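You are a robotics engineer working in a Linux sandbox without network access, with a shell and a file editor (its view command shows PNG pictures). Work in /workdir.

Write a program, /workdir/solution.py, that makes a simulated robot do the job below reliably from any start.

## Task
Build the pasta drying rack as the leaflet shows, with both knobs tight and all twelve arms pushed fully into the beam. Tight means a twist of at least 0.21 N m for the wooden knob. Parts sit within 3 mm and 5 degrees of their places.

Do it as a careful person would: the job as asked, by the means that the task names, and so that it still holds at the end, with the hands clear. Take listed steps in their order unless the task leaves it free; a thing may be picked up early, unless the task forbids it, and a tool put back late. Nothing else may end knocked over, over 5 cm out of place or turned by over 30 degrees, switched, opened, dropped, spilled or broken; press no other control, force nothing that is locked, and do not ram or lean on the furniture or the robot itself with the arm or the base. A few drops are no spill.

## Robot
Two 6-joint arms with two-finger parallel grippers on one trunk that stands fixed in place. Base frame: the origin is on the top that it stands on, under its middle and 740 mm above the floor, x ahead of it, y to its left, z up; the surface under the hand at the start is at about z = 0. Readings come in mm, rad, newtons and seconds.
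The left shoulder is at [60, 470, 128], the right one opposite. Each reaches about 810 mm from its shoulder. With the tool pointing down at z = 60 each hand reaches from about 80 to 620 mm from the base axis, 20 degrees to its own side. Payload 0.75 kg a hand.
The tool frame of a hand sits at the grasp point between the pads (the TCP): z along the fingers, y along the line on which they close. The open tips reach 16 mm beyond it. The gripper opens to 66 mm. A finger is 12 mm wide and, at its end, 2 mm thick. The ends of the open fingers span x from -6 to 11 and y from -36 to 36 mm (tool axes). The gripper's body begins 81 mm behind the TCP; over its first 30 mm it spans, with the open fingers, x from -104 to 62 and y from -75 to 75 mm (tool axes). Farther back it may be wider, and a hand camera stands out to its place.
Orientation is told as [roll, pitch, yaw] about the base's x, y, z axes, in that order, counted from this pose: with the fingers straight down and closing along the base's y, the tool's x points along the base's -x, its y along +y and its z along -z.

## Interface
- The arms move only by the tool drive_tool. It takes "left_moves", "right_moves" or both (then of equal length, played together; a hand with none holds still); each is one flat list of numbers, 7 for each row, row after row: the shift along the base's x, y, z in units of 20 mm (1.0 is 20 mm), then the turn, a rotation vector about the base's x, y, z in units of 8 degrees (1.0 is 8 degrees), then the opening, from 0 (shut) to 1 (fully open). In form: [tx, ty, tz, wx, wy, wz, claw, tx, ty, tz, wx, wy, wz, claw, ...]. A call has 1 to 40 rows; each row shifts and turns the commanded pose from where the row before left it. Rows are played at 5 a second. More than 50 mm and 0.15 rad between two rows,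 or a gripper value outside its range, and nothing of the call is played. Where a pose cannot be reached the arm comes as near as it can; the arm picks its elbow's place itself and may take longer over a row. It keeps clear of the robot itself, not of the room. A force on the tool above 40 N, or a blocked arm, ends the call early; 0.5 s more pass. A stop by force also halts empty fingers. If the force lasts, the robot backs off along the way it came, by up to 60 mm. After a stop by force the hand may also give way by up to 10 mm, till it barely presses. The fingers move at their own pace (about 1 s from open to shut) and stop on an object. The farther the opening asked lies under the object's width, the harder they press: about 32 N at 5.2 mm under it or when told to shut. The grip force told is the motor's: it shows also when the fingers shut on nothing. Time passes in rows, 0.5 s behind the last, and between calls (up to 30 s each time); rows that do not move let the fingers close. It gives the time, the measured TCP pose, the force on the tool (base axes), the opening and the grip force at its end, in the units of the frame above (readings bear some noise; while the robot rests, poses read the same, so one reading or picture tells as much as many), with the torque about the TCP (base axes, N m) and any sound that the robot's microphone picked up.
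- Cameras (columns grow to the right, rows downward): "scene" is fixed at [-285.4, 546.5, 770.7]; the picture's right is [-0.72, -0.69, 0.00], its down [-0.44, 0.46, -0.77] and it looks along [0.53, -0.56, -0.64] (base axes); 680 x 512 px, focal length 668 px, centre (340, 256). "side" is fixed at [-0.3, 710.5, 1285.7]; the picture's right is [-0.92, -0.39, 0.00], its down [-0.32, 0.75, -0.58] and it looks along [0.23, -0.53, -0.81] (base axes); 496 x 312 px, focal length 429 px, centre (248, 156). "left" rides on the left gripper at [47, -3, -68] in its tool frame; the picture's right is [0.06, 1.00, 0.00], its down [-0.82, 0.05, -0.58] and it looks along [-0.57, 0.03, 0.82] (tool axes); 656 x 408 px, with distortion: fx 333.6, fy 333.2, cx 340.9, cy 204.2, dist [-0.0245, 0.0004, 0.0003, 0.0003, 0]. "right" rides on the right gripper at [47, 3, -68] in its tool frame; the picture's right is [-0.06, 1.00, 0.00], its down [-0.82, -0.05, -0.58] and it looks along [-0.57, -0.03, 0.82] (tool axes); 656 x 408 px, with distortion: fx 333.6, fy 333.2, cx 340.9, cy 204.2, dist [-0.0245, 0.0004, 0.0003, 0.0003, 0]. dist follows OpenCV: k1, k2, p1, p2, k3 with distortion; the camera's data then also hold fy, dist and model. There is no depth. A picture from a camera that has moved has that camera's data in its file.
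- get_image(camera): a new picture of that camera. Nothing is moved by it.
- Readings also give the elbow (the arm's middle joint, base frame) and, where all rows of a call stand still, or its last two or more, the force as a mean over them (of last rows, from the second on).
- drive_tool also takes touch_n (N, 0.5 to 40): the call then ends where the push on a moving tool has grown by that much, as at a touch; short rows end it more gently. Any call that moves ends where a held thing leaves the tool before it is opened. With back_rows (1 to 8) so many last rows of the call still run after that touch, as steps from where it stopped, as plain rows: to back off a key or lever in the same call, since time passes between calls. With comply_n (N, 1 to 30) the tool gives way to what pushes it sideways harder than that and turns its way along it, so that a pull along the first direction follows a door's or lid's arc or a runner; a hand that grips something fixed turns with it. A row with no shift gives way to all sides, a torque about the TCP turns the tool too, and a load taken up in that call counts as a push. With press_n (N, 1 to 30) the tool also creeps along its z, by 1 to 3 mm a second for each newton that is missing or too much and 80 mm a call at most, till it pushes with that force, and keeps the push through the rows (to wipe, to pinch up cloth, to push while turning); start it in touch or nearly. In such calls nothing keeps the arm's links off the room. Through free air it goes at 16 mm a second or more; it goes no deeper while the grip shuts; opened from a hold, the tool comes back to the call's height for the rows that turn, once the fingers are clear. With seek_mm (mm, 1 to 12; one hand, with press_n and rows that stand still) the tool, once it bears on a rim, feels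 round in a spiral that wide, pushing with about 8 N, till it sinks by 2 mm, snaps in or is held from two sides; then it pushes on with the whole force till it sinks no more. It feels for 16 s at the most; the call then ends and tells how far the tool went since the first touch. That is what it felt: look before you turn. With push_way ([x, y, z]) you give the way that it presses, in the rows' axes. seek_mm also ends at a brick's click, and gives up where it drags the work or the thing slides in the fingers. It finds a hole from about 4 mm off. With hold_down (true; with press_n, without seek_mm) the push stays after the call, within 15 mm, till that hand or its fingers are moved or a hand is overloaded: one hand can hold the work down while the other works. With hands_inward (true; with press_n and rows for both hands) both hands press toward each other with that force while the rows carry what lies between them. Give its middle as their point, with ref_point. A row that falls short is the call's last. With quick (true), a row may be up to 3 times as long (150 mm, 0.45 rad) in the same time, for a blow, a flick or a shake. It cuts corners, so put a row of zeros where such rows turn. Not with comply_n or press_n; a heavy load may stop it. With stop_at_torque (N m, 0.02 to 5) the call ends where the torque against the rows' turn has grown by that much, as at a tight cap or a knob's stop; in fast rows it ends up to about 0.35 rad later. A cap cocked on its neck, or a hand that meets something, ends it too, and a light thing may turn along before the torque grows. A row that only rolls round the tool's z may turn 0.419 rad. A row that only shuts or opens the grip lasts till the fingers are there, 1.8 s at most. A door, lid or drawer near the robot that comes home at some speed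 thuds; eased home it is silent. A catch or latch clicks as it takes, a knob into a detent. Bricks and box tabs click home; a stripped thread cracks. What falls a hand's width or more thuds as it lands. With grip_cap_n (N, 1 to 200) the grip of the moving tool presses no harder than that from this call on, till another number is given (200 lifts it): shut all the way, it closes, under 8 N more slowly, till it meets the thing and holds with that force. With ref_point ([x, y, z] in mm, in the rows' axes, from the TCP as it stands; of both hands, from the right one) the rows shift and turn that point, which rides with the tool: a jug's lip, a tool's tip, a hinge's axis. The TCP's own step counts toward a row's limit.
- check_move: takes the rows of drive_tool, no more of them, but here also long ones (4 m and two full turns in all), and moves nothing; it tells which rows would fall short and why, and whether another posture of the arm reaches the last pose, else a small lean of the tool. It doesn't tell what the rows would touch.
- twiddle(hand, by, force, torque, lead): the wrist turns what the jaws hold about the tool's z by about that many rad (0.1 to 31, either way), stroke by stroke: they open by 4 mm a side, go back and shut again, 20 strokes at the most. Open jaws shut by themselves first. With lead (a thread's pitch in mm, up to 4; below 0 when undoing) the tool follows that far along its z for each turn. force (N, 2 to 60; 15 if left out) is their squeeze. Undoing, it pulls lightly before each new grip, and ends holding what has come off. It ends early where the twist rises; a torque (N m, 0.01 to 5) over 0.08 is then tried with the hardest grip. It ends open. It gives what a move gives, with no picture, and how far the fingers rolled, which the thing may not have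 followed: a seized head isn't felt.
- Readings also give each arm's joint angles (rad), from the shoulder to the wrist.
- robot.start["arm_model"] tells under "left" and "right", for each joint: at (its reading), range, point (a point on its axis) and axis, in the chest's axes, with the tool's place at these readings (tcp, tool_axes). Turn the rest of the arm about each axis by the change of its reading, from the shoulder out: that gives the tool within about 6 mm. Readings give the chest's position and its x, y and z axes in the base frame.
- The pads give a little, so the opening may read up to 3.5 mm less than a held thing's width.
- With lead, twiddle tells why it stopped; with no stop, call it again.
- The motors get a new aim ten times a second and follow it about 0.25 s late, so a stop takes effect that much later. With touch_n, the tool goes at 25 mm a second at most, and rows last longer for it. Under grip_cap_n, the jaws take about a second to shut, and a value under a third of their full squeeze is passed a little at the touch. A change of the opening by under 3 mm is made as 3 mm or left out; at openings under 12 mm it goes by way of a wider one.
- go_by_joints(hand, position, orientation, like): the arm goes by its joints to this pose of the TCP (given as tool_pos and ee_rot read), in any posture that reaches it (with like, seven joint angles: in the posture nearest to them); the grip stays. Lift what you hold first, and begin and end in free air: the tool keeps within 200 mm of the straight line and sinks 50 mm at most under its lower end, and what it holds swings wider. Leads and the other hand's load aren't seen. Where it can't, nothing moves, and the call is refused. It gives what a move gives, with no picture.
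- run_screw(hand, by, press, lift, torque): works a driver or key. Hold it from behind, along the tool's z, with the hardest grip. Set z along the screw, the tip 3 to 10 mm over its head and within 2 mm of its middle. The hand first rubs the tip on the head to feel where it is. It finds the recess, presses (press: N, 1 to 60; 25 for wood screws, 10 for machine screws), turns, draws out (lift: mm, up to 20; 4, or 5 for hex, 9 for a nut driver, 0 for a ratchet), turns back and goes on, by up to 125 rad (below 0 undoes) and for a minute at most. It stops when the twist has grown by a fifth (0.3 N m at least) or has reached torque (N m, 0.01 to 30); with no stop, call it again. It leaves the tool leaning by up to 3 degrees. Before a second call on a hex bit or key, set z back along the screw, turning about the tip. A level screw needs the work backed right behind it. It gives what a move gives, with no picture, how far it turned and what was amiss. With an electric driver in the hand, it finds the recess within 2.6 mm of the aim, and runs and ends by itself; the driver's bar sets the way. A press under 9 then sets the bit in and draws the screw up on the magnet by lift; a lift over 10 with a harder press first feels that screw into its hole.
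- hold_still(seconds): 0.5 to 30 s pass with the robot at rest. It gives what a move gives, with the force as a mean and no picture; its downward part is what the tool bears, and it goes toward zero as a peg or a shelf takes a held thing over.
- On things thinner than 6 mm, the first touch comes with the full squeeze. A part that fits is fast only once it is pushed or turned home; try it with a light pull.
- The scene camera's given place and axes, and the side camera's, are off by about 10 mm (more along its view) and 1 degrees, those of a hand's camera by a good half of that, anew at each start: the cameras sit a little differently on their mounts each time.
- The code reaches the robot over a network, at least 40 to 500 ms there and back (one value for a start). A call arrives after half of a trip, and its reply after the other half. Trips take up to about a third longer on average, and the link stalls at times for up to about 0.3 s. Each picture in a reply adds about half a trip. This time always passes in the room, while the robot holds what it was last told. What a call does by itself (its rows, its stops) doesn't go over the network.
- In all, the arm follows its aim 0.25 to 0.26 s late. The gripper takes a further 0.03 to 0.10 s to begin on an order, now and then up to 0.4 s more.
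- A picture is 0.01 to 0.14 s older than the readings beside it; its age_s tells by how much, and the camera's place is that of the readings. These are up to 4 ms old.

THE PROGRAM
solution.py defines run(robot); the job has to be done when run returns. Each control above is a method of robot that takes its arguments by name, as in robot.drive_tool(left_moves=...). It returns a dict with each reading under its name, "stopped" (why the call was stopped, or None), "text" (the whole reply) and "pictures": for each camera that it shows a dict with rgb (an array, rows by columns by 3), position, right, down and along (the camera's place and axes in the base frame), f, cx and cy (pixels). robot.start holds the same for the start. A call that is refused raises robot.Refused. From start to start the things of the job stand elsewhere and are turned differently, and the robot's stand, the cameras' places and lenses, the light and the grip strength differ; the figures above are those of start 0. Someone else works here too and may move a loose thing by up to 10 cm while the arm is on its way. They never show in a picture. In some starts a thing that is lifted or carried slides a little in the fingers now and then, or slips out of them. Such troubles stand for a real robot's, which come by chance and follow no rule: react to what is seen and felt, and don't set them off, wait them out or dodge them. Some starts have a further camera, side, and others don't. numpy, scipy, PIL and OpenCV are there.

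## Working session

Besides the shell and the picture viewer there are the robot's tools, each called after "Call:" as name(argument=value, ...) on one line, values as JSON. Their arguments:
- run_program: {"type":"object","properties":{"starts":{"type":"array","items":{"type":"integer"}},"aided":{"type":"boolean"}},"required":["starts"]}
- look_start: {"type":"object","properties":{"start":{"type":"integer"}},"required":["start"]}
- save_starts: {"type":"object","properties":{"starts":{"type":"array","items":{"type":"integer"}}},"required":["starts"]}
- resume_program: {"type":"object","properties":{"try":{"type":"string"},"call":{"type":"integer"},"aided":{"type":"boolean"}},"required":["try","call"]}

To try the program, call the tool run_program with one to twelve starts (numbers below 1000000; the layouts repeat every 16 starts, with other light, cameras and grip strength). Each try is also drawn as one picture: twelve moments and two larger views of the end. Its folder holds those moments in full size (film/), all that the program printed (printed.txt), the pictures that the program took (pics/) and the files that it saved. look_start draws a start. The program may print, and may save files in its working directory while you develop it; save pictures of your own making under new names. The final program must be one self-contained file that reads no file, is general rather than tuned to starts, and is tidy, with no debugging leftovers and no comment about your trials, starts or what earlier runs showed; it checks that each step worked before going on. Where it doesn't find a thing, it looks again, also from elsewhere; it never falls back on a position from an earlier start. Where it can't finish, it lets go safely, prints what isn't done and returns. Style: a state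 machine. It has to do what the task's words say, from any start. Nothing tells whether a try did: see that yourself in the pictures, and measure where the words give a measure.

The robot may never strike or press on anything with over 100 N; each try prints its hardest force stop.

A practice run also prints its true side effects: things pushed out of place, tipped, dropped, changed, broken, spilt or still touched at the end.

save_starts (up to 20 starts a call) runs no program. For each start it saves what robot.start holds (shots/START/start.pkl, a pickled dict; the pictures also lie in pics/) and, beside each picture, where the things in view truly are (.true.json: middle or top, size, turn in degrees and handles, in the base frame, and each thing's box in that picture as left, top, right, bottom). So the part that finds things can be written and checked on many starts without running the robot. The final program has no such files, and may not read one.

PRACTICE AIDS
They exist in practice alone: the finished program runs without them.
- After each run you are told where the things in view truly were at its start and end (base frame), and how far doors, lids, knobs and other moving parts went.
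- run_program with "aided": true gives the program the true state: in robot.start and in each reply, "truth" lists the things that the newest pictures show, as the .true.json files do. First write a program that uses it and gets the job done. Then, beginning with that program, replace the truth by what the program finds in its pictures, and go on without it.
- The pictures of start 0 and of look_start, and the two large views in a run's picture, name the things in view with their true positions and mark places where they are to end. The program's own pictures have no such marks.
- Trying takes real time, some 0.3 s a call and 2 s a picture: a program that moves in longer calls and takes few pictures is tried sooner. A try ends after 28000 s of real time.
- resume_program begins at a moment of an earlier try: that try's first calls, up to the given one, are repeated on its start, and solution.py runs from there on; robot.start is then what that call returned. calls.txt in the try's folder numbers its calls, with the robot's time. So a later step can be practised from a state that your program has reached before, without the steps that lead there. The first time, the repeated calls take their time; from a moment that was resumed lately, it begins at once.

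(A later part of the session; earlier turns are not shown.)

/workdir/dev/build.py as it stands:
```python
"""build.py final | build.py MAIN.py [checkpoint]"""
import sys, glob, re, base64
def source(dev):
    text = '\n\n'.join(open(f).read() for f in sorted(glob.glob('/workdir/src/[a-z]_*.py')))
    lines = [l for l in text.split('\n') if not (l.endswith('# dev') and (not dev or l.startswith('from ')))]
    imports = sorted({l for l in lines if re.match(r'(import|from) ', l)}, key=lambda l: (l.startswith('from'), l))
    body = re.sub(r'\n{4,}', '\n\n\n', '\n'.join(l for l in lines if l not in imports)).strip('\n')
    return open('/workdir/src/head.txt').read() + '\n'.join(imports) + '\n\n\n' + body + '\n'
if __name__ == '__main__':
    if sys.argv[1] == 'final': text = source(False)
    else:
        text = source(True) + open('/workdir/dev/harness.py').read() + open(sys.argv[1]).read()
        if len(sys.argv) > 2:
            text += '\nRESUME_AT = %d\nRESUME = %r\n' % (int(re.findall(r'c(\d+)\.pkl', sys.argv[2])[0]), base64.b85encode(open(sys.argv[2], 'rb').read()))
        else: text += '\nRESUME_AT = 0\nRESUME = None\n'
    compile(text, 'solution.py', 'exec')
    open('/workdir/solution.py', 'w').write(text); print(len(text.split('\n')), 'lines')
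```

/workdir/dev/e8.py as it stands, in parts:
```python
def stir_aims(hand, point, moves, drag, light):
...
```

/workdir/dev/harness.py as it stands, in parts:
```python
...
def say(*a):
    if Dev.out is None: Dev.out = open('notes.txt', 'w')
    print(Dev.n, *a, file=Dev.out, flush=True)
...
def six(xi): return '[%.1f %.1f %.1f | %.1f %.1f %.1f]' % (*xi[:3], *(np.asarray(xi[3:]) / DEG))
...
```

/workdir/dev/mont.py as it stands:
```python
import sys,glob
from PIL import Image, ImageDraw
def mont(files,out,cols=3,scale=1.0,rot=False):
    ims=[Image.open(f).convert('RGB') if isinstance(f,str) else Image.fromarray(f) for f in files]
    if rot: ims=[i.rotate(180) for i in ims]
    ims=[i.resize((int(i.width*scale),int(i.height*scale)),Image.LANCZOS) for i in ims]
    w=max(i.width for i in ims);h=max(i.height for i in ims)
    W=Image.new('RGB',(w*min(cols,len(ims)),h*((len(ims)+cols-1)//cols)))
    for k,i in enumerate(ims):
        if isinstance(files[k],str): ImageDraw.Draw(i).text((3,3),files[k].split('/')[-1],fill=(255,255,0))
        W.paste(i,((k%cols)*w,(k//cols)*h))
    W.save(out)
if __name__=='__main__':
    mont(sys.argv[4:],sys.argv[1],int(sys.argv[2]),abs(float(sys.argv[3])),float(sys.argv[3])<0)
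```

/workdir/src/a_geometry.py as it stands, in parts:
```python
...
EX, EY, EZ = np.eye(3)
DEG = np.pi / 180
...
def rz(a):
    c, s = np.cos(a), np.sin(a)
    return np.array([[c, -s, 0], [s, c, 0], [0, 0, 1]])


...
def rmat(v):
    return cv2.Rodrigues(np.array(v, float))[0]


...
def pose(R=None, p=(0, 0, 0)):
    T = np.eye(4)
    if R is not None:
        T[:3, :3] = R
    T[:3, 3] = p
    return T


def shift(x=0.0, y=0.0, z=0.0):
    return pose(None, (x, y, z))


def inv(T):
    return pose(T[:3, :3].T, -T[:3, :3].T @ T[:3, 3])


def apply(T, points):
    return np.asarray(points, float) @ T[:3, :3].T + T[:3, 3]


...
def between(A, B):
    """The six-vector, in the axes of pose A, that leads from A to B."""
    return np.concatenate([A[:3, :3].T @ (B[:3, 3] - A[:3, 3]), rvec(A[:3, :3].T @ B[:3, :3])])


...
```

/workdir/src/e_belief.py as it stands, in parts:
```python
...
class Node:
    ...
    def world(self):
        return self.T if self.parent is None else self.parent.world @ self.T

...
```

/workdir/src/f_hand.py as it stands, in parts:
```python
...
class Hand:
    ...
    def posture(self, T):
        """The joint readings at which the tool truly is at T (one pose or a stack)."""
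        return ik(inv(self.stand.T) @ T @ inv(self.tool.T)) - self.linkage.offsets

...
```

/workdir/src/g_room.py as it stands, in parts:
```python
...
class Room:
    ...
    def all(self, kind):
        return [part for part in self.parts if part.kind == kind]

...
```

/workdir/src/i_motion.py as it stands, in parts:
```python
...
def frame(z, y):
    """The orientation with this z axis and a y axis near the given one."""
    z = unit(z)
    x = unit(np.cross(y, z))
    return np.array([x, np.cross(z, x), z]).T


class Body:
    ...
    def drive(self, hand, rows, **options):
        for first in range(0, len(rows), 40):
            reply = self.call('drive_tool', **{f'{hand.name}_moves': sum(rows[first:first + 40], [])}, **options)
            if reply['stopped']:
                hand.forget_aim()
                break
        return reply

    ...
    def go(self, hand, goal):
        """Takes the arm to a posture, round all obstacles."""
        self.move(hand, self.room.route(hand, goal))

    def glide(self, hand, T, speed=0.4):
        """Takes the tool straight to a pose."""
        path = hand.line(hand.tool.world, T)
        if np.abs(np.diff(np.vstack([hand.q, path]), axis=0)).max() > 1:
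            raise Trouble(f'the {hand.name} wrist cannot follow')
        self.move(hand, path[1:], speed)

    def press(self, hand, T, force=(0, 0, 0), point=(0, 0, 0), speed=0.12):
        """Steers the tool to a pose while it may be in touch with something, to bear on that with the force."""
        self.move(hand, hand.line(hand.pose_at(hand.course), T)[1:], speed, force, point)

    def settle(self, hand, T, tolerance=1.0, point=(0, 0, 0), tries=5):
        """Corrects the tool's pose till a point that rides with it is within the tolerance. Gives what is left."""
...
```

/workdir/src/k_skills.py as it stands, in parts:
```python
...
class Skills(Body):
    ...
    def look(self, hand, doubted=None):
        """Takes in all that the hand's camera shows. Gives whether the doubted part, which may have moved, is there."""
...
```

```bash
cd /workdir && grep -E "STIR" runs/010_start14/notes.txt | cut -c1-200;  grep -E " G " runs/010_start14/notes.txt | sed -n '1p;6p'
```

```text
61 STIR 0 -5 0 z0 4.0 moved [0.0 -0.0 -0.0 | -0.0 -0.0 -0.0] 
STIR x [ 4.2  4.4  2.3 -1.2 -2.1 -1.   1.2  3.7  4.2  1.2] 
STIR y [ 0.2  2.   3.4  0.7 -0.5 -3.4 -3.5 -1.  -0.1 -0.5] 
STIR z [ 0.8  0.1  0.3 -3.1 -3.4 -3.6 -2.3  0.5  0.9 -1.5] 
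STIR F [-1.9 -1.4  0.4 -2.3 -2.3 -2.6 -4.1 -1.9 -1.7  2.9]
75 STIR 0 2 0 z0 0.3 moved [0.0 -0.0 -0.0 | -0.0 -0.0 0.0] 
STIR x [ 3.3  3.6  0.6 -0.2 -1.4 -2.   0.2  2.5  3.1  3.3] 
STIR y [ 1.8  2.6  4.8  3.7  2.3  0.7 -0.8  0.3  1.1  1.1] 
STIR z [-0.   0.2  0.2  0.  -0.1  0.1 -0.  -0.1  0.1 -0.1] 
STIR F [ 0.7  0.2  0.2 -0.2  0.8  2.  -0.7  0.  -0.6  9.5]
90 STIR 0 2 0.5 z0 0.2 moved [-0.0 -0.0 -0.0 | -0.0 -0.0 -0.0] 
STIR x [ 4.9 -0.8 -3.1 -5.2 -5.6 -4.   2.8  4.2  4.   3.8] 
STIR y [ 0.3  5.2  6.6  3.7  1.8 -0.3 -4.2 -2.3  0.   0.1] 
STIR z [ 1.1  0.   0.  -0.3 -0.3 -0.2  0.1  0.1  0.  -0.2] 
STIR F [-1.5 -0.8  0.9  0.3  0.   1.9 -1.  -0.6 -0.8  9.9]
108 STIR 0 2 1.0 z0 0.7 moved [-0.0 -0.0 -0.0 | -0.0 -0.0 -0.0] 
STIR x [ 2.8 -4.2 -6.2 -8.3 -7.1  1.4  7.   8.1  3.7  3. ] 
STIR y [ 0.7  7.2  7.2  3.9  0.5 -6.1 -7.8 -6.3  0.1  0.3] 
STIR z [ 1.5  0.8  0.2 -0.7 -0.7 -0.9  0.8  0.7  0.2 -1. ] 
STIR F [-1.3 -0.7  0.2 -0.6  1.3  0.  -2.6  0.6 -0.6  4. ]
126 STIR 0 4 1.5 z0 -0.2 moved [0.0 -0.0 -0.0 | -0.0 -0.0 0.0] 
STIR x [ 7.2 -3.1 -3.6 -6.  -6.8  0.3 10.2 11.2  5.7  5.5] 
STIR y [  1.3  10.1   9.5   8.    2.2  -4.3 -10.4  -5.9   2.8   2.7] 
STIR z [-0.4 -0.5 -0.5 -0.6 -0.9 -1.3 -0.8 -1.5 -1.1 -1.2] 
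STIR F [3.3 2.9 5.6 2.4 4.9 3.6 0.  2.3 1.7 9.2]
141 STIR 1 -5 0 z0 3.9 moved [0.0 -0.0 -0.0 | -0.0 -0.0 0.0] 
STIR x [ 3.4  3.5  1.4 -1.8 -2.9 -3.2 -0.9  2.1  3.4  1.9] 
STIR y [-1.1  0.1  2.4  0.8  0.5 -3.3 -5.2 -4.2 -2.3 -2.6] 
STIR z [-1.6 -1.9 -1.6 -1.8 -1.9 -3.2 -3.4 -3.6 -3.5 -3.5] 
STIR F [ 0.6  0.7  2.  -0.5 -0.1 -0.8 -1.   0.4  0.7  0.4]
159 STIR 1 2 0 z0 -0.8 moved [0.0 -0.0 -0.0 | -0.0 -0.0 0.0] 
STIR x [ 0.8  1.6  1.7 -1.9 -3.2 -4.1 -3.2  0.8  1.1  1.4] 
STIR y [-2.4 -1.2 -0.6  0.  -0.6 -2.  -3.2 -2.  -1.8 -1.6] 
STIR z [-0.6 -0.8 -0.6 -0.5 -0.5 -0.4 -0.6 -0.5 -0.7 -0.7] 
STIR F [1.6 3.6 5.  0.2 0.9 0.9 5.2 4.8 1.8 2.5]
176 STIR 1 2 0.5 z0 -1.7 moved [-0.0 -0.0 -0.0 | -0.0 -0.0 -0.0] 
STIR x [ 3.1  3.5  2.1 -1.9 -2.9 -2.9 -2.7 -1.7  1.7  1.8] 
STIR y [-0.9  0.   1.   0.7  0.2 -1.  -1.3 -1.9 -1.1 -1. ] 
STIR z [-0.4 -0.4 -0.3 -0.4 -0.5 -0.6 -0.7 -0.7 -0.7 -0.8] 
STIR F [6.6 7.4 3.6 1.4 5.9 5.4 5.6 4.3 7.8 7.6]
190 STIR 1 2 1.0 z0 -1.8 moved [0.0 -0.0 -0.0 | -0.0 0.0 0.0] 
STIR x [ 4.9  3.  -6.2 -8.  -5.8 -3.6  4.5  7.2  6.9  6.9] 
STIR y [-1.2  2.1  7.9  6.1 -0.3 -2.7 -8.8 -5.2 -1.5 -1.6] 
STIR z [-0.9 -0.8 -0.6 -0.6 -0.9 -0.9 -0.7 -0.8 -1.4 -1.1] 
STIR F [1.4 6.1 2.5 5.4 2.6 2.9 4.4 3.3 6.2 4.3]
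207 STIR 1 4 1.5 z0 -3.0 moved [0.0 -0.0 -0.0 | -0.0 -0.0 -0.0] 
STIR x [ 8.8 -1.9 -2.4 -7.4 -6.5 -1.1 10.  12.8 11.3 10. ] 
STIR y [ -1.9   8.    8.2   4.2  -0.6  -4.6 -12.   -7.4  -3.7  -2.9] 
STIR z [-1.  -1.  -1.1 -1.5 -1.3 -1.5 -1.4 -1.4 -1.8 -2. ] 
STIR F [5.9 6.4 5.1 4.3 3.6 4.8 7.4 2.8 6.  4.8]
50 G [[-0.95, 0.93, -1.25, 0.0, 0.24, -0.22], [0.67, 1.31, -1.75, -0.0, 0.34, 0.16], [0.01, -0.66, -0.67, 0.0, 0.62, -0.0]]
130 G [[-0.4, 0.02, -0.04, -0.43, -0.52, 0.01], [0.29, 0.03, -0.04, 0.3, -0.73, 0.0], [-0.03, -0.49, -0.9, 0.03, 0.76, -0.02]]
```

```bash
cd /workdir && sed -n '1,/^def main/p' dev/e8.py | head -n -1 | grep -v "say('G'" > dev/e9.py && cat >> dev/e9.py <<'EOF'
def trials(b, plan, seat, cases, tip):
    hand, part = plan.hand, plan.part; holder = b.room.all(seat.holder)[0]
    u = EX; v = np.cross(u, seat.way)
    def at(d, o): return holder.world @ shift(*(-seat.way * (seat.depth + d) + o[0] * u + o[1] * v)) @ plan.goal @ inv(part.T)
    def xi():
        t = shift(*apply(inv(plan.goal) @ seat.T, tip))
        xi = between(holder.world @ plan.goal @ t, part.world @ t); R = plan.goal[:3, :3]; return np.r_[R @ xi[:3], R @ xi[3:]]
    b.go(hand, hand.posture(at(35, (0, 0)))); b.look(hand, holder)
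    b.glide(hand, at(18, (0, 0)))
    for o, light, N, drag in cases:
        b.settle(hand, at(18, o), 1.5, tries=2); b.look(hand, holder); H = holder.world
        pt = apply(part.T @ inv(plan.goal) @ seat.T, tip); way = holder.world[:3, :3] @ seat.way
        b.glide(hand, at(4, o), .2); out = [six(xi())]
        b.press(hand, at(0, o), N * way, pt, .08); out.append(six(xi()))
        for k in range(3):
            if -xi()[:3] @ seat.way < seat.depth - 2.5: break
            a = np.arange(1, 40) * np.pi / 3.7; r = 3.0 * a / a[-1]
            b.drive(hand, stir_aims(hand, pt, (np.outer(r * np.cos(a), u) + np.outer(r * np.sin(a), v)) @ holder.world[:3, :3].T, drag, light)); out.append(six(xi()))
        b.look(hand, holder)
        say('TRIAL', o, light, N, drag, *out, 'seen', six(xi()), 'F', hand.force, 'moved', six(between(H, holder.world)))
        b.press(hand, at(18, (0, 0)), speed=.2); b.look(hand, holder)
def main(robot, b):
    for h in b.room.hands: h.course = h.q; h.push = np.zeros(6)
    trials(b, b.pl, b.S[0], [(o, *c) for o in ((0, 0), (1, 0), (-1, 0.5), (1, 1), (-1.5, -1), (0, 0)) for c in ((0, 4, .1), (1, 3, .4))], (0, 0, -7))
EOF
python3 dev/build.py dev/e9.py runs/007_start14/c0046.pkl && cd dev && python3 dry.py 14 007_start14; grep -E "TRIAL" ../tmp/dry/notes.txt | tail -1 | cut -c1-200
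```

```text
1630 lines
calls 143 real 1 s, cpu 1 s
141 TRIAL (0, 0) 1 3 0.4 [-3.4 1.2 5.4 | -0.5 0.9 0.3] [-4.7 -0.1 -2.8 | -0.9 1.3 0.3] seen [-4.7 -0.1 -2.8 | -0.9 1.3 0.3] F [ 2.5  0.3 -6.8] moved [0.0 0.0 0.0 | 0.0 0.0 0.0]
```

Call:
resume_program(try="007_start14", call=46)

```text
start 14: the program ran to its end; ended at 418 s after 119 calls; force stops 0; side effects: pr foot1 is still touched; picture: runs/011_start14/film.png
truly, at the start (base frame, mm): rack base middle [316.0, -107.0, 15.0], turned 100.0 degrees; cross foot middle [282.0, 63.0, 15.0], turned -5.0 degrees; rack post middle [367.0, -6.0, 15.0], turned -91.0 degrees; cross foot middle [331.0, -337.0, 15.0], turned -3.0 degrees; rack post middle [379.0, -258.0, 15.0], turned -90.0 degrees; rack beam middle [301.0, 151.0, 13.0], turned 90.0 degrees; drying arm middle [262.0, 286.0, 19.0], turned -92.0 degrees; drying arm middle [302.0, 284.0, 19.0], turned -92.0 degrees; drying arm middle [342.0, 283.0, 19.0], turned -92.0 degrees; drying arm middle [382.0, 281.0, 19.0], turned -92.0 degrees; drying arm middle [422.0, 279.0, 19.0], turned -92.0 degrees; drying arm middle [462.0, 278.0, 19.0], turned -92.0 degrees; drying arm middle [253.0, -504.0, 19.0], turned -100.0 degrees; drying arm middle [292.0, -511.0, 19.0], turned -100.0 degrees; drying arm middle [332.0, -518.0, 19.0], turned -100.0 degrees; drying arm middle [371.0, -524.0, 19.0], turned -100.0 degrees
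truly, at the end (base frame, mm): rack base middle [315.0, -116.0, 15.0], turned 99.0 degrees; cross foot middle [282.0, 63.0, 15.0], turned -5.0 degrees; rack post middle [117.0, -69.0, 15.0], turned 179.0 degrees; cross foot middle [417.0, -96.0, 48.0], turned -80.0 degrees; rack post middle [379.0, -258.0, 15.0], turned -90.0 degrees; rack beam middle [301.0, 151.0, 13.0], turned 90.0 degrees; drying arm middle [262.0, 286.0, 19.0], turned -92.0 degrees; drying arm middle [302.0, 284.0, 19.0], turned -92.0 degrees; drying arm middle [342.0, 283.0, 19.0], turned -92.0 degrees; drying arm middle [382.0, 281.0, 19.0], turned -92.0 degrees; drying arm middle [422.0, 279.0, 19.0], turned -92.0 degrees; drying arm middle [462.0, 278.0, 19.0], turned -92.0 degrees; drying arm middle [253.0, -504.0, 19.0], turned -100.0 degrees; drying arm middle [292.0, -511.0, 19.0], turned -100.0 degrees; drying arm middle [332.0, -518.0, 19.0], turned -100.0 degrees; drying arm middle [371.0, -524.0, 19.0], turned -100.0 degrees
calls 165 real 336 s, cpu 16 s
```

```bash
cd /workdir && grep -E "TRIAL" runs/011_start14/notes.txt | sed -E 's/ \| [^]]*\] \[/] [/g' | cut -c1-300
```

```text
54 TRIAL (0, 0) 0 4 0.1 [0.3 0.9 19.8] [-0.8 0.0 14.2] [-0.0 1.2 9.7 | -0.1 0.3 0.1] seen [-0.6 -1.0 9.4 | -0.1 0.2 -0.6] F [10.3 10.1  7.8] moved [0.6 1.1 -0.0 | 0.0 0.0 0.7]
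63 TRIAL (0, 0) 1 3 0.4 [-0.7 1.2 23.8] [-1.3 -0.2 16.4] [-2.4 0.3 12.5 | 0.1 0.3 -0.5] seen [-0.4 -1.5 12.2 | -0.1 0.2 -1.0] F [-3.6 -3.1  0.1] moved [-1.9 0.6 -0.0 | 0.0 0.0 0.5]
71 TRIAL (1, 0) 0 4 0.1 [1.3 0.1 20.0] [-0.4 -0.9 11.6 | -0.2 0.1 -0.1] seen [-0.5 -1.4 11.3 | -0.4 -0.1 -0.5] F [2.  2.  4.1] moved [0.0 -0.0 -0.0 | 0.0 0.0 0.2]
82 TRIAL (1, 0) 1 3 0.4 [1.9 -0.4 21.7] [0.7 -1.4 14.6] [3.0 -1.9 14.0] [3.8 -2.0 13.4] [3.9 -2.0 13.2 | 0.3 -0.3 -0.8] seen [4.1 -1.9 14.4 | 0.7 -0.7 -0.8] F [-6.2 -5.   2.1] moved [-0.0 -0.2 -0.0 | 0.0 0.0 -0.0]
91 TRIAL (-1, 0.5) 0 4 0.1 [-0.2 4.1 26.0] [-0.5 0.6 13.7] [-1.4 0.4 11.1 | -0.1 0.2 0.0] seen [-0.8 0.0 11.3 | -3.8 0.2 -0.2] F [ 7.3 10.7  7.8] moved [-0.1 -0.1 -0.0 | 0.0 0.0 0.0]
101 TRIAL (-1, 0.5) 1 3 0.4 [-1.7 2.0 24.6] [-3.1 -0.3 15.1] [-2.9 1.6 14.6] [-2.6 1.6 14.5] [-3.4 0.9 14.6 | -0.2 0.4 0.7] seen [-1.6 5.3 14.9 | 0.8 0.2 1.5] F [-5.7 -5.3  0.1] moved [-1.8 -3.1 0.0 | 0.0 0.0 -0.9]
110 TRIAL (1, 1) 0 4 0.1 [2.0 2.5 26.0] [0.8 3.7 20.2] [0.8 1.4 11.6 | -0.0 0.3 -0.3] seen [-0.7 2.2 13.2 | -9.0 -0.1 -0.0] F [-1.1 -1.7  2.4] moved [1.6 -1.4 0.0 | 0.0 0.0 -0.2]
120 TRIAL (1, 1) 1 3 0.4 [1.7 0.9 24.6] [1.2 0.2 16.5] [0.4 0.0 14.0] [0.7 0.5 14.0] [0.5 1.1 14.1 | -0.0 -0.3 -0.1] seen [-0.4 1.4 14.4 | 1.9 -0.4 -0.1] F [5.7 4.6 4.3] moved [0.9 1.6 -0.0 | 0.0 0.0 0.3]
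131 TRIAL (-1.5, -1) 0 4 0.1 [-2.8 -0.6 18.5] [-3.8 -1.3 15.0] [-1.5 -1.0 14.5] [-1.3 -1.0 14.3] [-2.0 -1.6 14.2 | 0.2 0.3 0.1] seen [-1.6 -1.4 14.3 | 0.1 0.2 0.1] F [8.3 6.7 9.7] moved [-0.2 -0.2 -0.0 | 0.0 0.0 0.0]
142 TRIAL (-1.5, -1) 1 3 0.4 [-2.1 -1.7 18.7] [-2.8 -1.8 14.4] [-2.7 -1.6 13.8] [-2.4 -1.0 13.9] [-1.5 -2.4 13.9 | 0.3 -0.3 0.3] seen [-2.4 1.4 15.5 | -0.2 -0.3 0.4] F [2.9 2.2 7.4] moved [0.3 -0.4 -0.0 | 0.0 -0.0 -0.0]
153 TRIAL (0, 0) 0 4 0.1 [-0.2 0.7 18.3] [-0.7 -0.2 14.8] [1.2 0.5 14.8] [1.8 0.4 14.8] [1.4 -1.1 14.7 | 0.1 0.0 0.3] seen [0.2 -0.4 14.8 | 0.5 -0.2 0.2] F [ 7.5  6.2 11.1] moved [0.3 -0.1 -0.0 | 0.0 0.0 0.0]
163 TRIAL (0, 0) 1 3 0.4 [-0.0 1.0 21.6] [-0.8 -0.0 15.6] [-1.5 1.2 15.0] [-2.1 0.4 14.9] [-1.5 1.4 15.0 | 0.2 -0.2 0.1] seen [-1.2 4.9 14.9 | 0.9 -0.6 0.8] F [1.5 2.2 4. ] moved [-0.2 -2.2 0.0 | -0.0 0.0 -0.6]
```

```bash
cd /workdir && cat > dev/entry.py <<'EOF'
TIPS = {'foot': (0, 0, 0), 'post': (-122, 0, 0), 'beam': (0, 0, -13), 'knob': (0, 0, -11), 'arm': (-75, 0, 0)}
class Entry:
    def __init__(s, b, plan, seat, turn=0):
        s.b, s.hand, s.part, s.goal, s.seat = b, plan.hand, plan.part, plan.goal, seat
        s.holder = b.room.all(seat.holder)[0]
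        s.mouth = pose(frame(-seat.way, np.cross(-seat.way, EX)) @ rz(turn), apply(seat.T, TIPS[seat.kind]) - seat.way * seat.depth)
        s.tip = inv(s.goal) @ s.mouth @ shift(z=-seat.depth); s.pivot = np.zeros(3); s.err = np.eye(4)
    def tool(s, x=0, y=0, z=0, a=0, b=0, c=0):
        return s.holder.world @ s.mouth @ s.err @ pose(rmat(np.array([a, b, c]) * DEG), s.pivot + (x, y, z)) @ shift(*-s.pivot) @ inv(s.part.T @ s.tip)
    def where(s):
        return between(s.holder.world @ s.mouth @ shift(*s.pivot), s.part.world @ s.tip @ shift(*s.pivot))
    def press(s, p, f, speed=.1):
        s.b.press(s.hand, s.tool(*p), (s.holder.world @ s.mouth)[:3, :3] @ np.array(f, float), apply(s.part.T @ s.tip, s.pivot), speed)
def three(x): return '(%.1f %.1f %.1f)' % tuple(x[:3])
def attempt(e, hover, steps, err=(0, 0, 0), out=True):
    b, hand = e.b, e.hand
    e.err = pose(rz(err[2] * DEG), (*err[:2], 0))
    b.glide(hand, e.tool(*hover), .3); b.look(hand, e.holder); b.settle(hand, e.tool(*hover), 1.2, apply(e.part.T @ e.tip, e.pivot), tries=2); H = e.holder.world
    log = [three(e.where())]
    for p, f in steps:
        e.press(p, f); log.append(three(e.where()))
    b.look(hand, e.holder)
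    say('TRIAL', err, *log, 'seen', six(e.where()), 'F', hand.force, 'moved', three(between(H, e.holder.world)))
    if out:
        e.err = np.eye(4); e.press((*e.where()[:2], hover[2] + 2), (0, 0, 0), .2); b.look(hand, e.holder)
EOF
cat dev/entry.py > dev/e10.py; cat >> dev/e10.py <<'EOF'
def main(robot, b):
    for h in b.room.hands: h.course = h.q; h.push = np.zeros(6)
    for k, err in enumerate([(0, 0, 0), (1.5, 0, 0), (-1.5, 0, 0), (0, 1.5, 0), (0, -1.5, 0), (0, 0, 1), (0, 0, -1), (1, 1, 1), (-1, -1, -1), (0, 0, 0)]):
        e = Entry(b, b.pl, b.S[0], np.pi * (k % 2)); e.pivot = np.array([15., 35, 0])
        if k == 0: b.go(e.hand, e.hand.posture(e.tool(z=35))); b.look(e.hand, e.holder)
        attempt(e, (-3, 5, 20, -4, 6), [((-3, 5, 7.5, -4, 6), (0, 0, -1.5)), ((-3, 0, 7.5, -4, 6), (0, -.6, -2)), ((-3, 0, -2.8, -4, 6), (0, -.3, -3)),
                                        ((2, 0, -2.8, -4, 6), (.8, -.3, -3.5)), ((2, 0, -4, -3, 0), (.6, -.3, -4)), ((0, 0, -5, 0, 0), (0, 0, -5))], err)
EOF
python3 dev/build.py dev/e10.py runs/007_start14/c0046.pkl && cd dev && python3 dry.py 14 007_start14; grep -E "TRIAL" ../tmp/dry/notes.txt | tail -1 | cut -c1-200
```

```text
1626 lines
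calls 173 real 1 s, cpu 2 s
171 TRIAL (0, 0, 0) (-1.2 4.1 25.7) (0.7 4.7 0.6) (1.6 -6.4 4.4) (2.9 -2.7 -11.9) (10.5 -7.1 -2.9) (7.8 -5.2 -10.4) (3.5 -2.6 -12.4) seen [3.5 -2.6 -12.4 | -1.0 -0.6 -0.2] F [ 2.5  0.3 -6.8] moved (0.
```

Call:
resume_program(try="007_start14", call=46)

```text
start 14: the program ran to its end; ended at 293 s after 124 calls; force stops 0; side effects: pr foot1 is still touched; picture: runs/012_start14/film.png
truly, at the start (base frame, mm): rack base middle [316.0, -107.0, 15.0], turned 100.0 degrees; cross foot middle [282.0, 63.0, 15.0], turned -5.0 degrees; rack post middle [367.0, -6.0, 15.0], turned -91.0 degrees; cross foot middle [331.0, -337.0, 15.0], turned -3.0 degrees; rack post middle [379.0, -258.0, 15.0], turned -90.0 degrees; rack beam middle [301.0, 151.0, 13.0], turned 90.0 degrees; drying arm middle [262.0, 286.0, 19.0], turned -92.0 degrees; drying arm middle [302.0, 284.0, 19.0], turned -92.0 degrees; drying arm middle [342.0, 283.0, 19.0], turned -92.0 degrees; drying arm middle [382.0, 281.0, 19.0], turned -92.0 degrees; drying arm middle [422.0, 279.0, 19.0], turned -92.0 degrees; drying arm middle [462.0, 278.0, 19.0], turned -92.0 degrees; drying arm middle [253.0, -504.0, 19.0], turned -100.0 degrees; drying arm middle [292.0, -511.0, 19.0], turned -100.0 degrees; drying arm middle [332.0, -518.0, 19.0], turned -100.0 degrees; drying arm middle [371.0, -524.0, 19.0], turned -100.0 degrees
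truly, at the end (base frame, mm): rack base middle [328.0, -118.0, 15.0], turned 98.0 degrees; cross foot middle [282.0, 63.0, 15.0], turned -5.0 degrees; rack post middle [117.0, -69.0, 15.0], turned 179.0 degrees; cross foot middle [432.0, -102.0, 51.0], turned -82.0 degrees; rack post middle [379.0, -258.0, 15.0], turned -90.0 degrees; rack beam middle [301.0, 151.0, 13.0], turned 90.0 degrees; drying arm middle [262.0, 286.0, 19.0], turned -92.0 degrees; drying arm middle [302.0, 284.0, 19.0], turned -92.0 degrees; drying arm middle [342.0, 283.0, 19.0], turned -92.0 degrees; drying arm middle [382.0, 281.0, 19.0], turned -92.0 degrees; drying arm middle [422.0, 279.0, 19.0], turned -92.0 degrees; drying arm middle [462.0, 278.0, 19.0], turned -92.0 degrees; drying arm middle [253.0, -504.0, 19.0], turned -100.0 degrees; drying arm middle [292.0, -511.0, 19.0], turned -100.0 degrees; drying arm middle [332.0, -518.0, 19.0], turned -100.0 degrees; drying arm middle [371.0, -524.0, 19.0], turned -100.0 degrees
calls 170 real 203 s, cpu 14 s
```

```bash
cd /workdir && grep -E "TRIAL" runs/012_start14/notes.txt | cut -c1-300
```

```text
57 TRIAL (0, 0, 0) (-2.6 5.4 20.4) (-3.5 4.9 6.1) (-2.5 -1.7 1.1) (-2.2 -2.1 1.6) (0.8 -1.0 0.5) (0.6 -0.3 4.0) (0.9 -0.1 5.2) seen [-2.7 1.1 2.6 | -6.5 -0.5 0.6] F [ 4.3  6.  13.5] moved (3.4 -1.7 0.0)
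70 TRIAL (1.5, 0, 0) (-2.8 5.3 21.3) (-1.9 5.0 9.9) (-0.8 -2.3 10.3) (0.7 -1.9 -0.8) (4.9 -1.6 -1.8) (6.4 -2.9 -2.3) (2.8 -3.1 -1.0) seen [3.4 -2.0 0.8 | 0.4 0.1 -0.1] F [-11.5 -11.    7. ] moved (0.5 1.7 -0.0)
83 TRIAL (-1.5, 0, 0) (-6.4 5.0 16.8) (-4.1 3.3 5.3) (-4.9 -1.3 2.0) (-4.7 -1.6 1.8) (-0.1 -0.9 1.1) (-0.9 -0.7 4.0) (-0.8 -0.5 5.2) seen [-4.7 1.6 3.7 | -5.2 -1.4 0.3] F [ 5.   5.4 14.2] moved (4.2 -1.5 -0.0)
94 TRIAL (0, 1.5, 0) (-3.3 5.5 20.1) (-3.6 6.9 8.8) (-3.3 -0.7 9.2) (-1.7 -1.0 -1.5) (1.7 -0.2 -2.2) (3.1 -0.6 -1.9) (1.6 -1.4 -0.4) seen [-0.1 -1.0 -0.4 | 0.0 0.1 -0.0] F [-12.1  -8.4   9.6] moved (-0.8 0.2 -0.0)
107 TRIAL (0, -1.5, 0) (-4.5 3.8 17.5) (-3.9 2.1 2.4) (-4.9 -2.2 -0.3) (-4.4 -2.9 -0.6) (0.4 -1.9 -1.7) (1.5 -2.7 -3.1) (1.2 -2.4 -0.5) seen [-3.0 1.8 1.3 | -0.1 -1.0 1.7] F [8.1 6.9 9.8] moved (3.6 -2.7 -0.0)
120 TRIAL (0, 0, 1) (-3.3 5.9 23.2) (-2.9 6.0 9.5) (-2.7 -1.5 10.3) (-1.3 -1.7 -1.3) (3.4 -0.9 -1.6) (3.8 -1.6 -1.1) (0.1 -2.3 -0.3) seen [-3.1 -0.7 -0.2 | -0.1 0.3 0.9] F [-9.9 -8.4  8.1] moved (-3.5 0.7 -0.0)
132 TRIAL (0, 0, -1) (-1.6 4.8 20.4) (-2.1 3.1 5.4) (-2.6 -2.5 1.8) (-1.3 -2.4 0.2) (2.7 -2.4 -3.6) (3.4 -2.6 -2.0) (3.3 -2.4 0.3) seen [0.1 4.0 0.5 | -1.9 -1.1 -0.3] F [10.7  8.4  9.3] moved (2.7 -4.3 -0.0)
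144 TRIAL (1, 1, 1) (-2.4 6.6 19.4) (-2.8 8.8 7.8) (-2.4 -0.5 9.1) (-0.3 -0.0 -0.7) (2.2 0.5 -0.7) (3.8 0.0 -0.5) (0.0 -0.4 0.6) seen [-4.1 -1.0 0.7 | 0.1 0.8 1.5] F [-7.6 -5.7  6.8] moved (-4.0 -0.7 -0.0)
156 TRIAL (-1, -1, -1) (-3.5 3.0 20.5) (-4.4 1.4 5.0) (-5.0 -3.8 0.1) (-4.5 -4.4 -0.0) (0.7 -2.9 -0.7) (1.0 -3.3 0.3) (1.6 -3.7 1.4) seen [-4.5 1.6 2.5 | -1.0 -1.0 0.3] F [9.  8.  9.5] moved (5.5 -3.6 -0.0)
168 TRIAL (0, 0, 0) (-2.9 5.5 20.2) (-2.3 4.5 9.6) (-3.7 -2.4 10.8) (-0.5 -2.1 -0.3) (1.2 -1.9 -0.4) (2.5 -2.3 0.0) (1.8 -2.7 1.5) seen [-0.2 -1.7 1.6 | -0.1 0.0 -0.6] F [-11.9 -10.4   9.2] moved (-2.1 0.8 -0.0)
```

```bash
cd /workdir && python3 dev/mont.py tmp/m.png 2 0.7 runs/012_start14/v0057_right.jpg runs/012_start14/v0094_right.jpg runs/012_start14/v0120_right.jpg runs/012_start14/v0156_right.jpg; sed -n '/^84 /,/^95 /p' runs/012_start14/notes.txt | grep -v follow | cut -c1-150
```

```text
84 drive_tool {'right_moves': 7} t155.5 p[423.3, -95.5, 61.5] F[8.4, 8.2, -4.4] M[-0.11, -0.02, 0.03] gap29.2 
85 picture right
86 drive_tool {'right_moves': 6} t158.0 p[432.3, -102.3, 68.2] F[13.3, 10.6, -2.6] M[-0.27, 0.24, 0.13] gap29.2 
87 picture right
87   settle right [-0.1 -1.0 -0.2 | 1.0 0.1 0.0]
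88 drive_tool {'right_moves': 8} t160.8 p[432.6, -103.9, 57.2] F[1.3, 1.1, 3.3] M[-0.26, 0.22, 0.09] gap29.2 
89 drive_tool {'right_moves': 6} t162.7 p[431.3, -96.4, 57.9] F[-7.5, -8.0, 0.6] M[0.05, 0.04, -0.03] gap29.2 
90 drive_tool {'right_moves': 6} t164.6 p[429.7, -96.1, 47.3] F[0.7, 0.4, 6.4] M[-0.4, 0.27, 0.1] gap29.2 
91 drive_tool {'right_moves': 6} t166.4 p[426.5, -97.7, 46.7] F[11.3, 8.5, -0.5] M[0.0, -0.02, 0.02] gap29.2 
92 drive_tool {'right_moves': 11} t169.3 p[426.9, -96.9, 45.5] F[-9.4, -8.9, 4.0] M[0.22, -0.15, -0.11] gap29.2 
93 drive_tool {'right_moves': 7} t171.3 p[428.0, -95.1, 45.7] F[-12.1, -8.4, 9.6] M[0.15, 0.07, -0.17] gap29.2 
94 picture right
94 TRIAL (0, 1.5, 0) (-3.3 5.5 20.1) (-3.6 6.9 8.8) (-3.3 -0.7 9.2) (-1.7 -1.0 -1.5) (1.7 -0.2 -2.2) (3.1 -0.6 -1.9) (1.6 -1.4 -0.4) seen [-0.1 -1.0 -
95 drive_tool {'right_moves': 7} t174.0 p[427.9, -94.2, 65.7] F[4.0, 4.2, -7.2] M[0.03, -0.19, -0.01] gap29.2 
```

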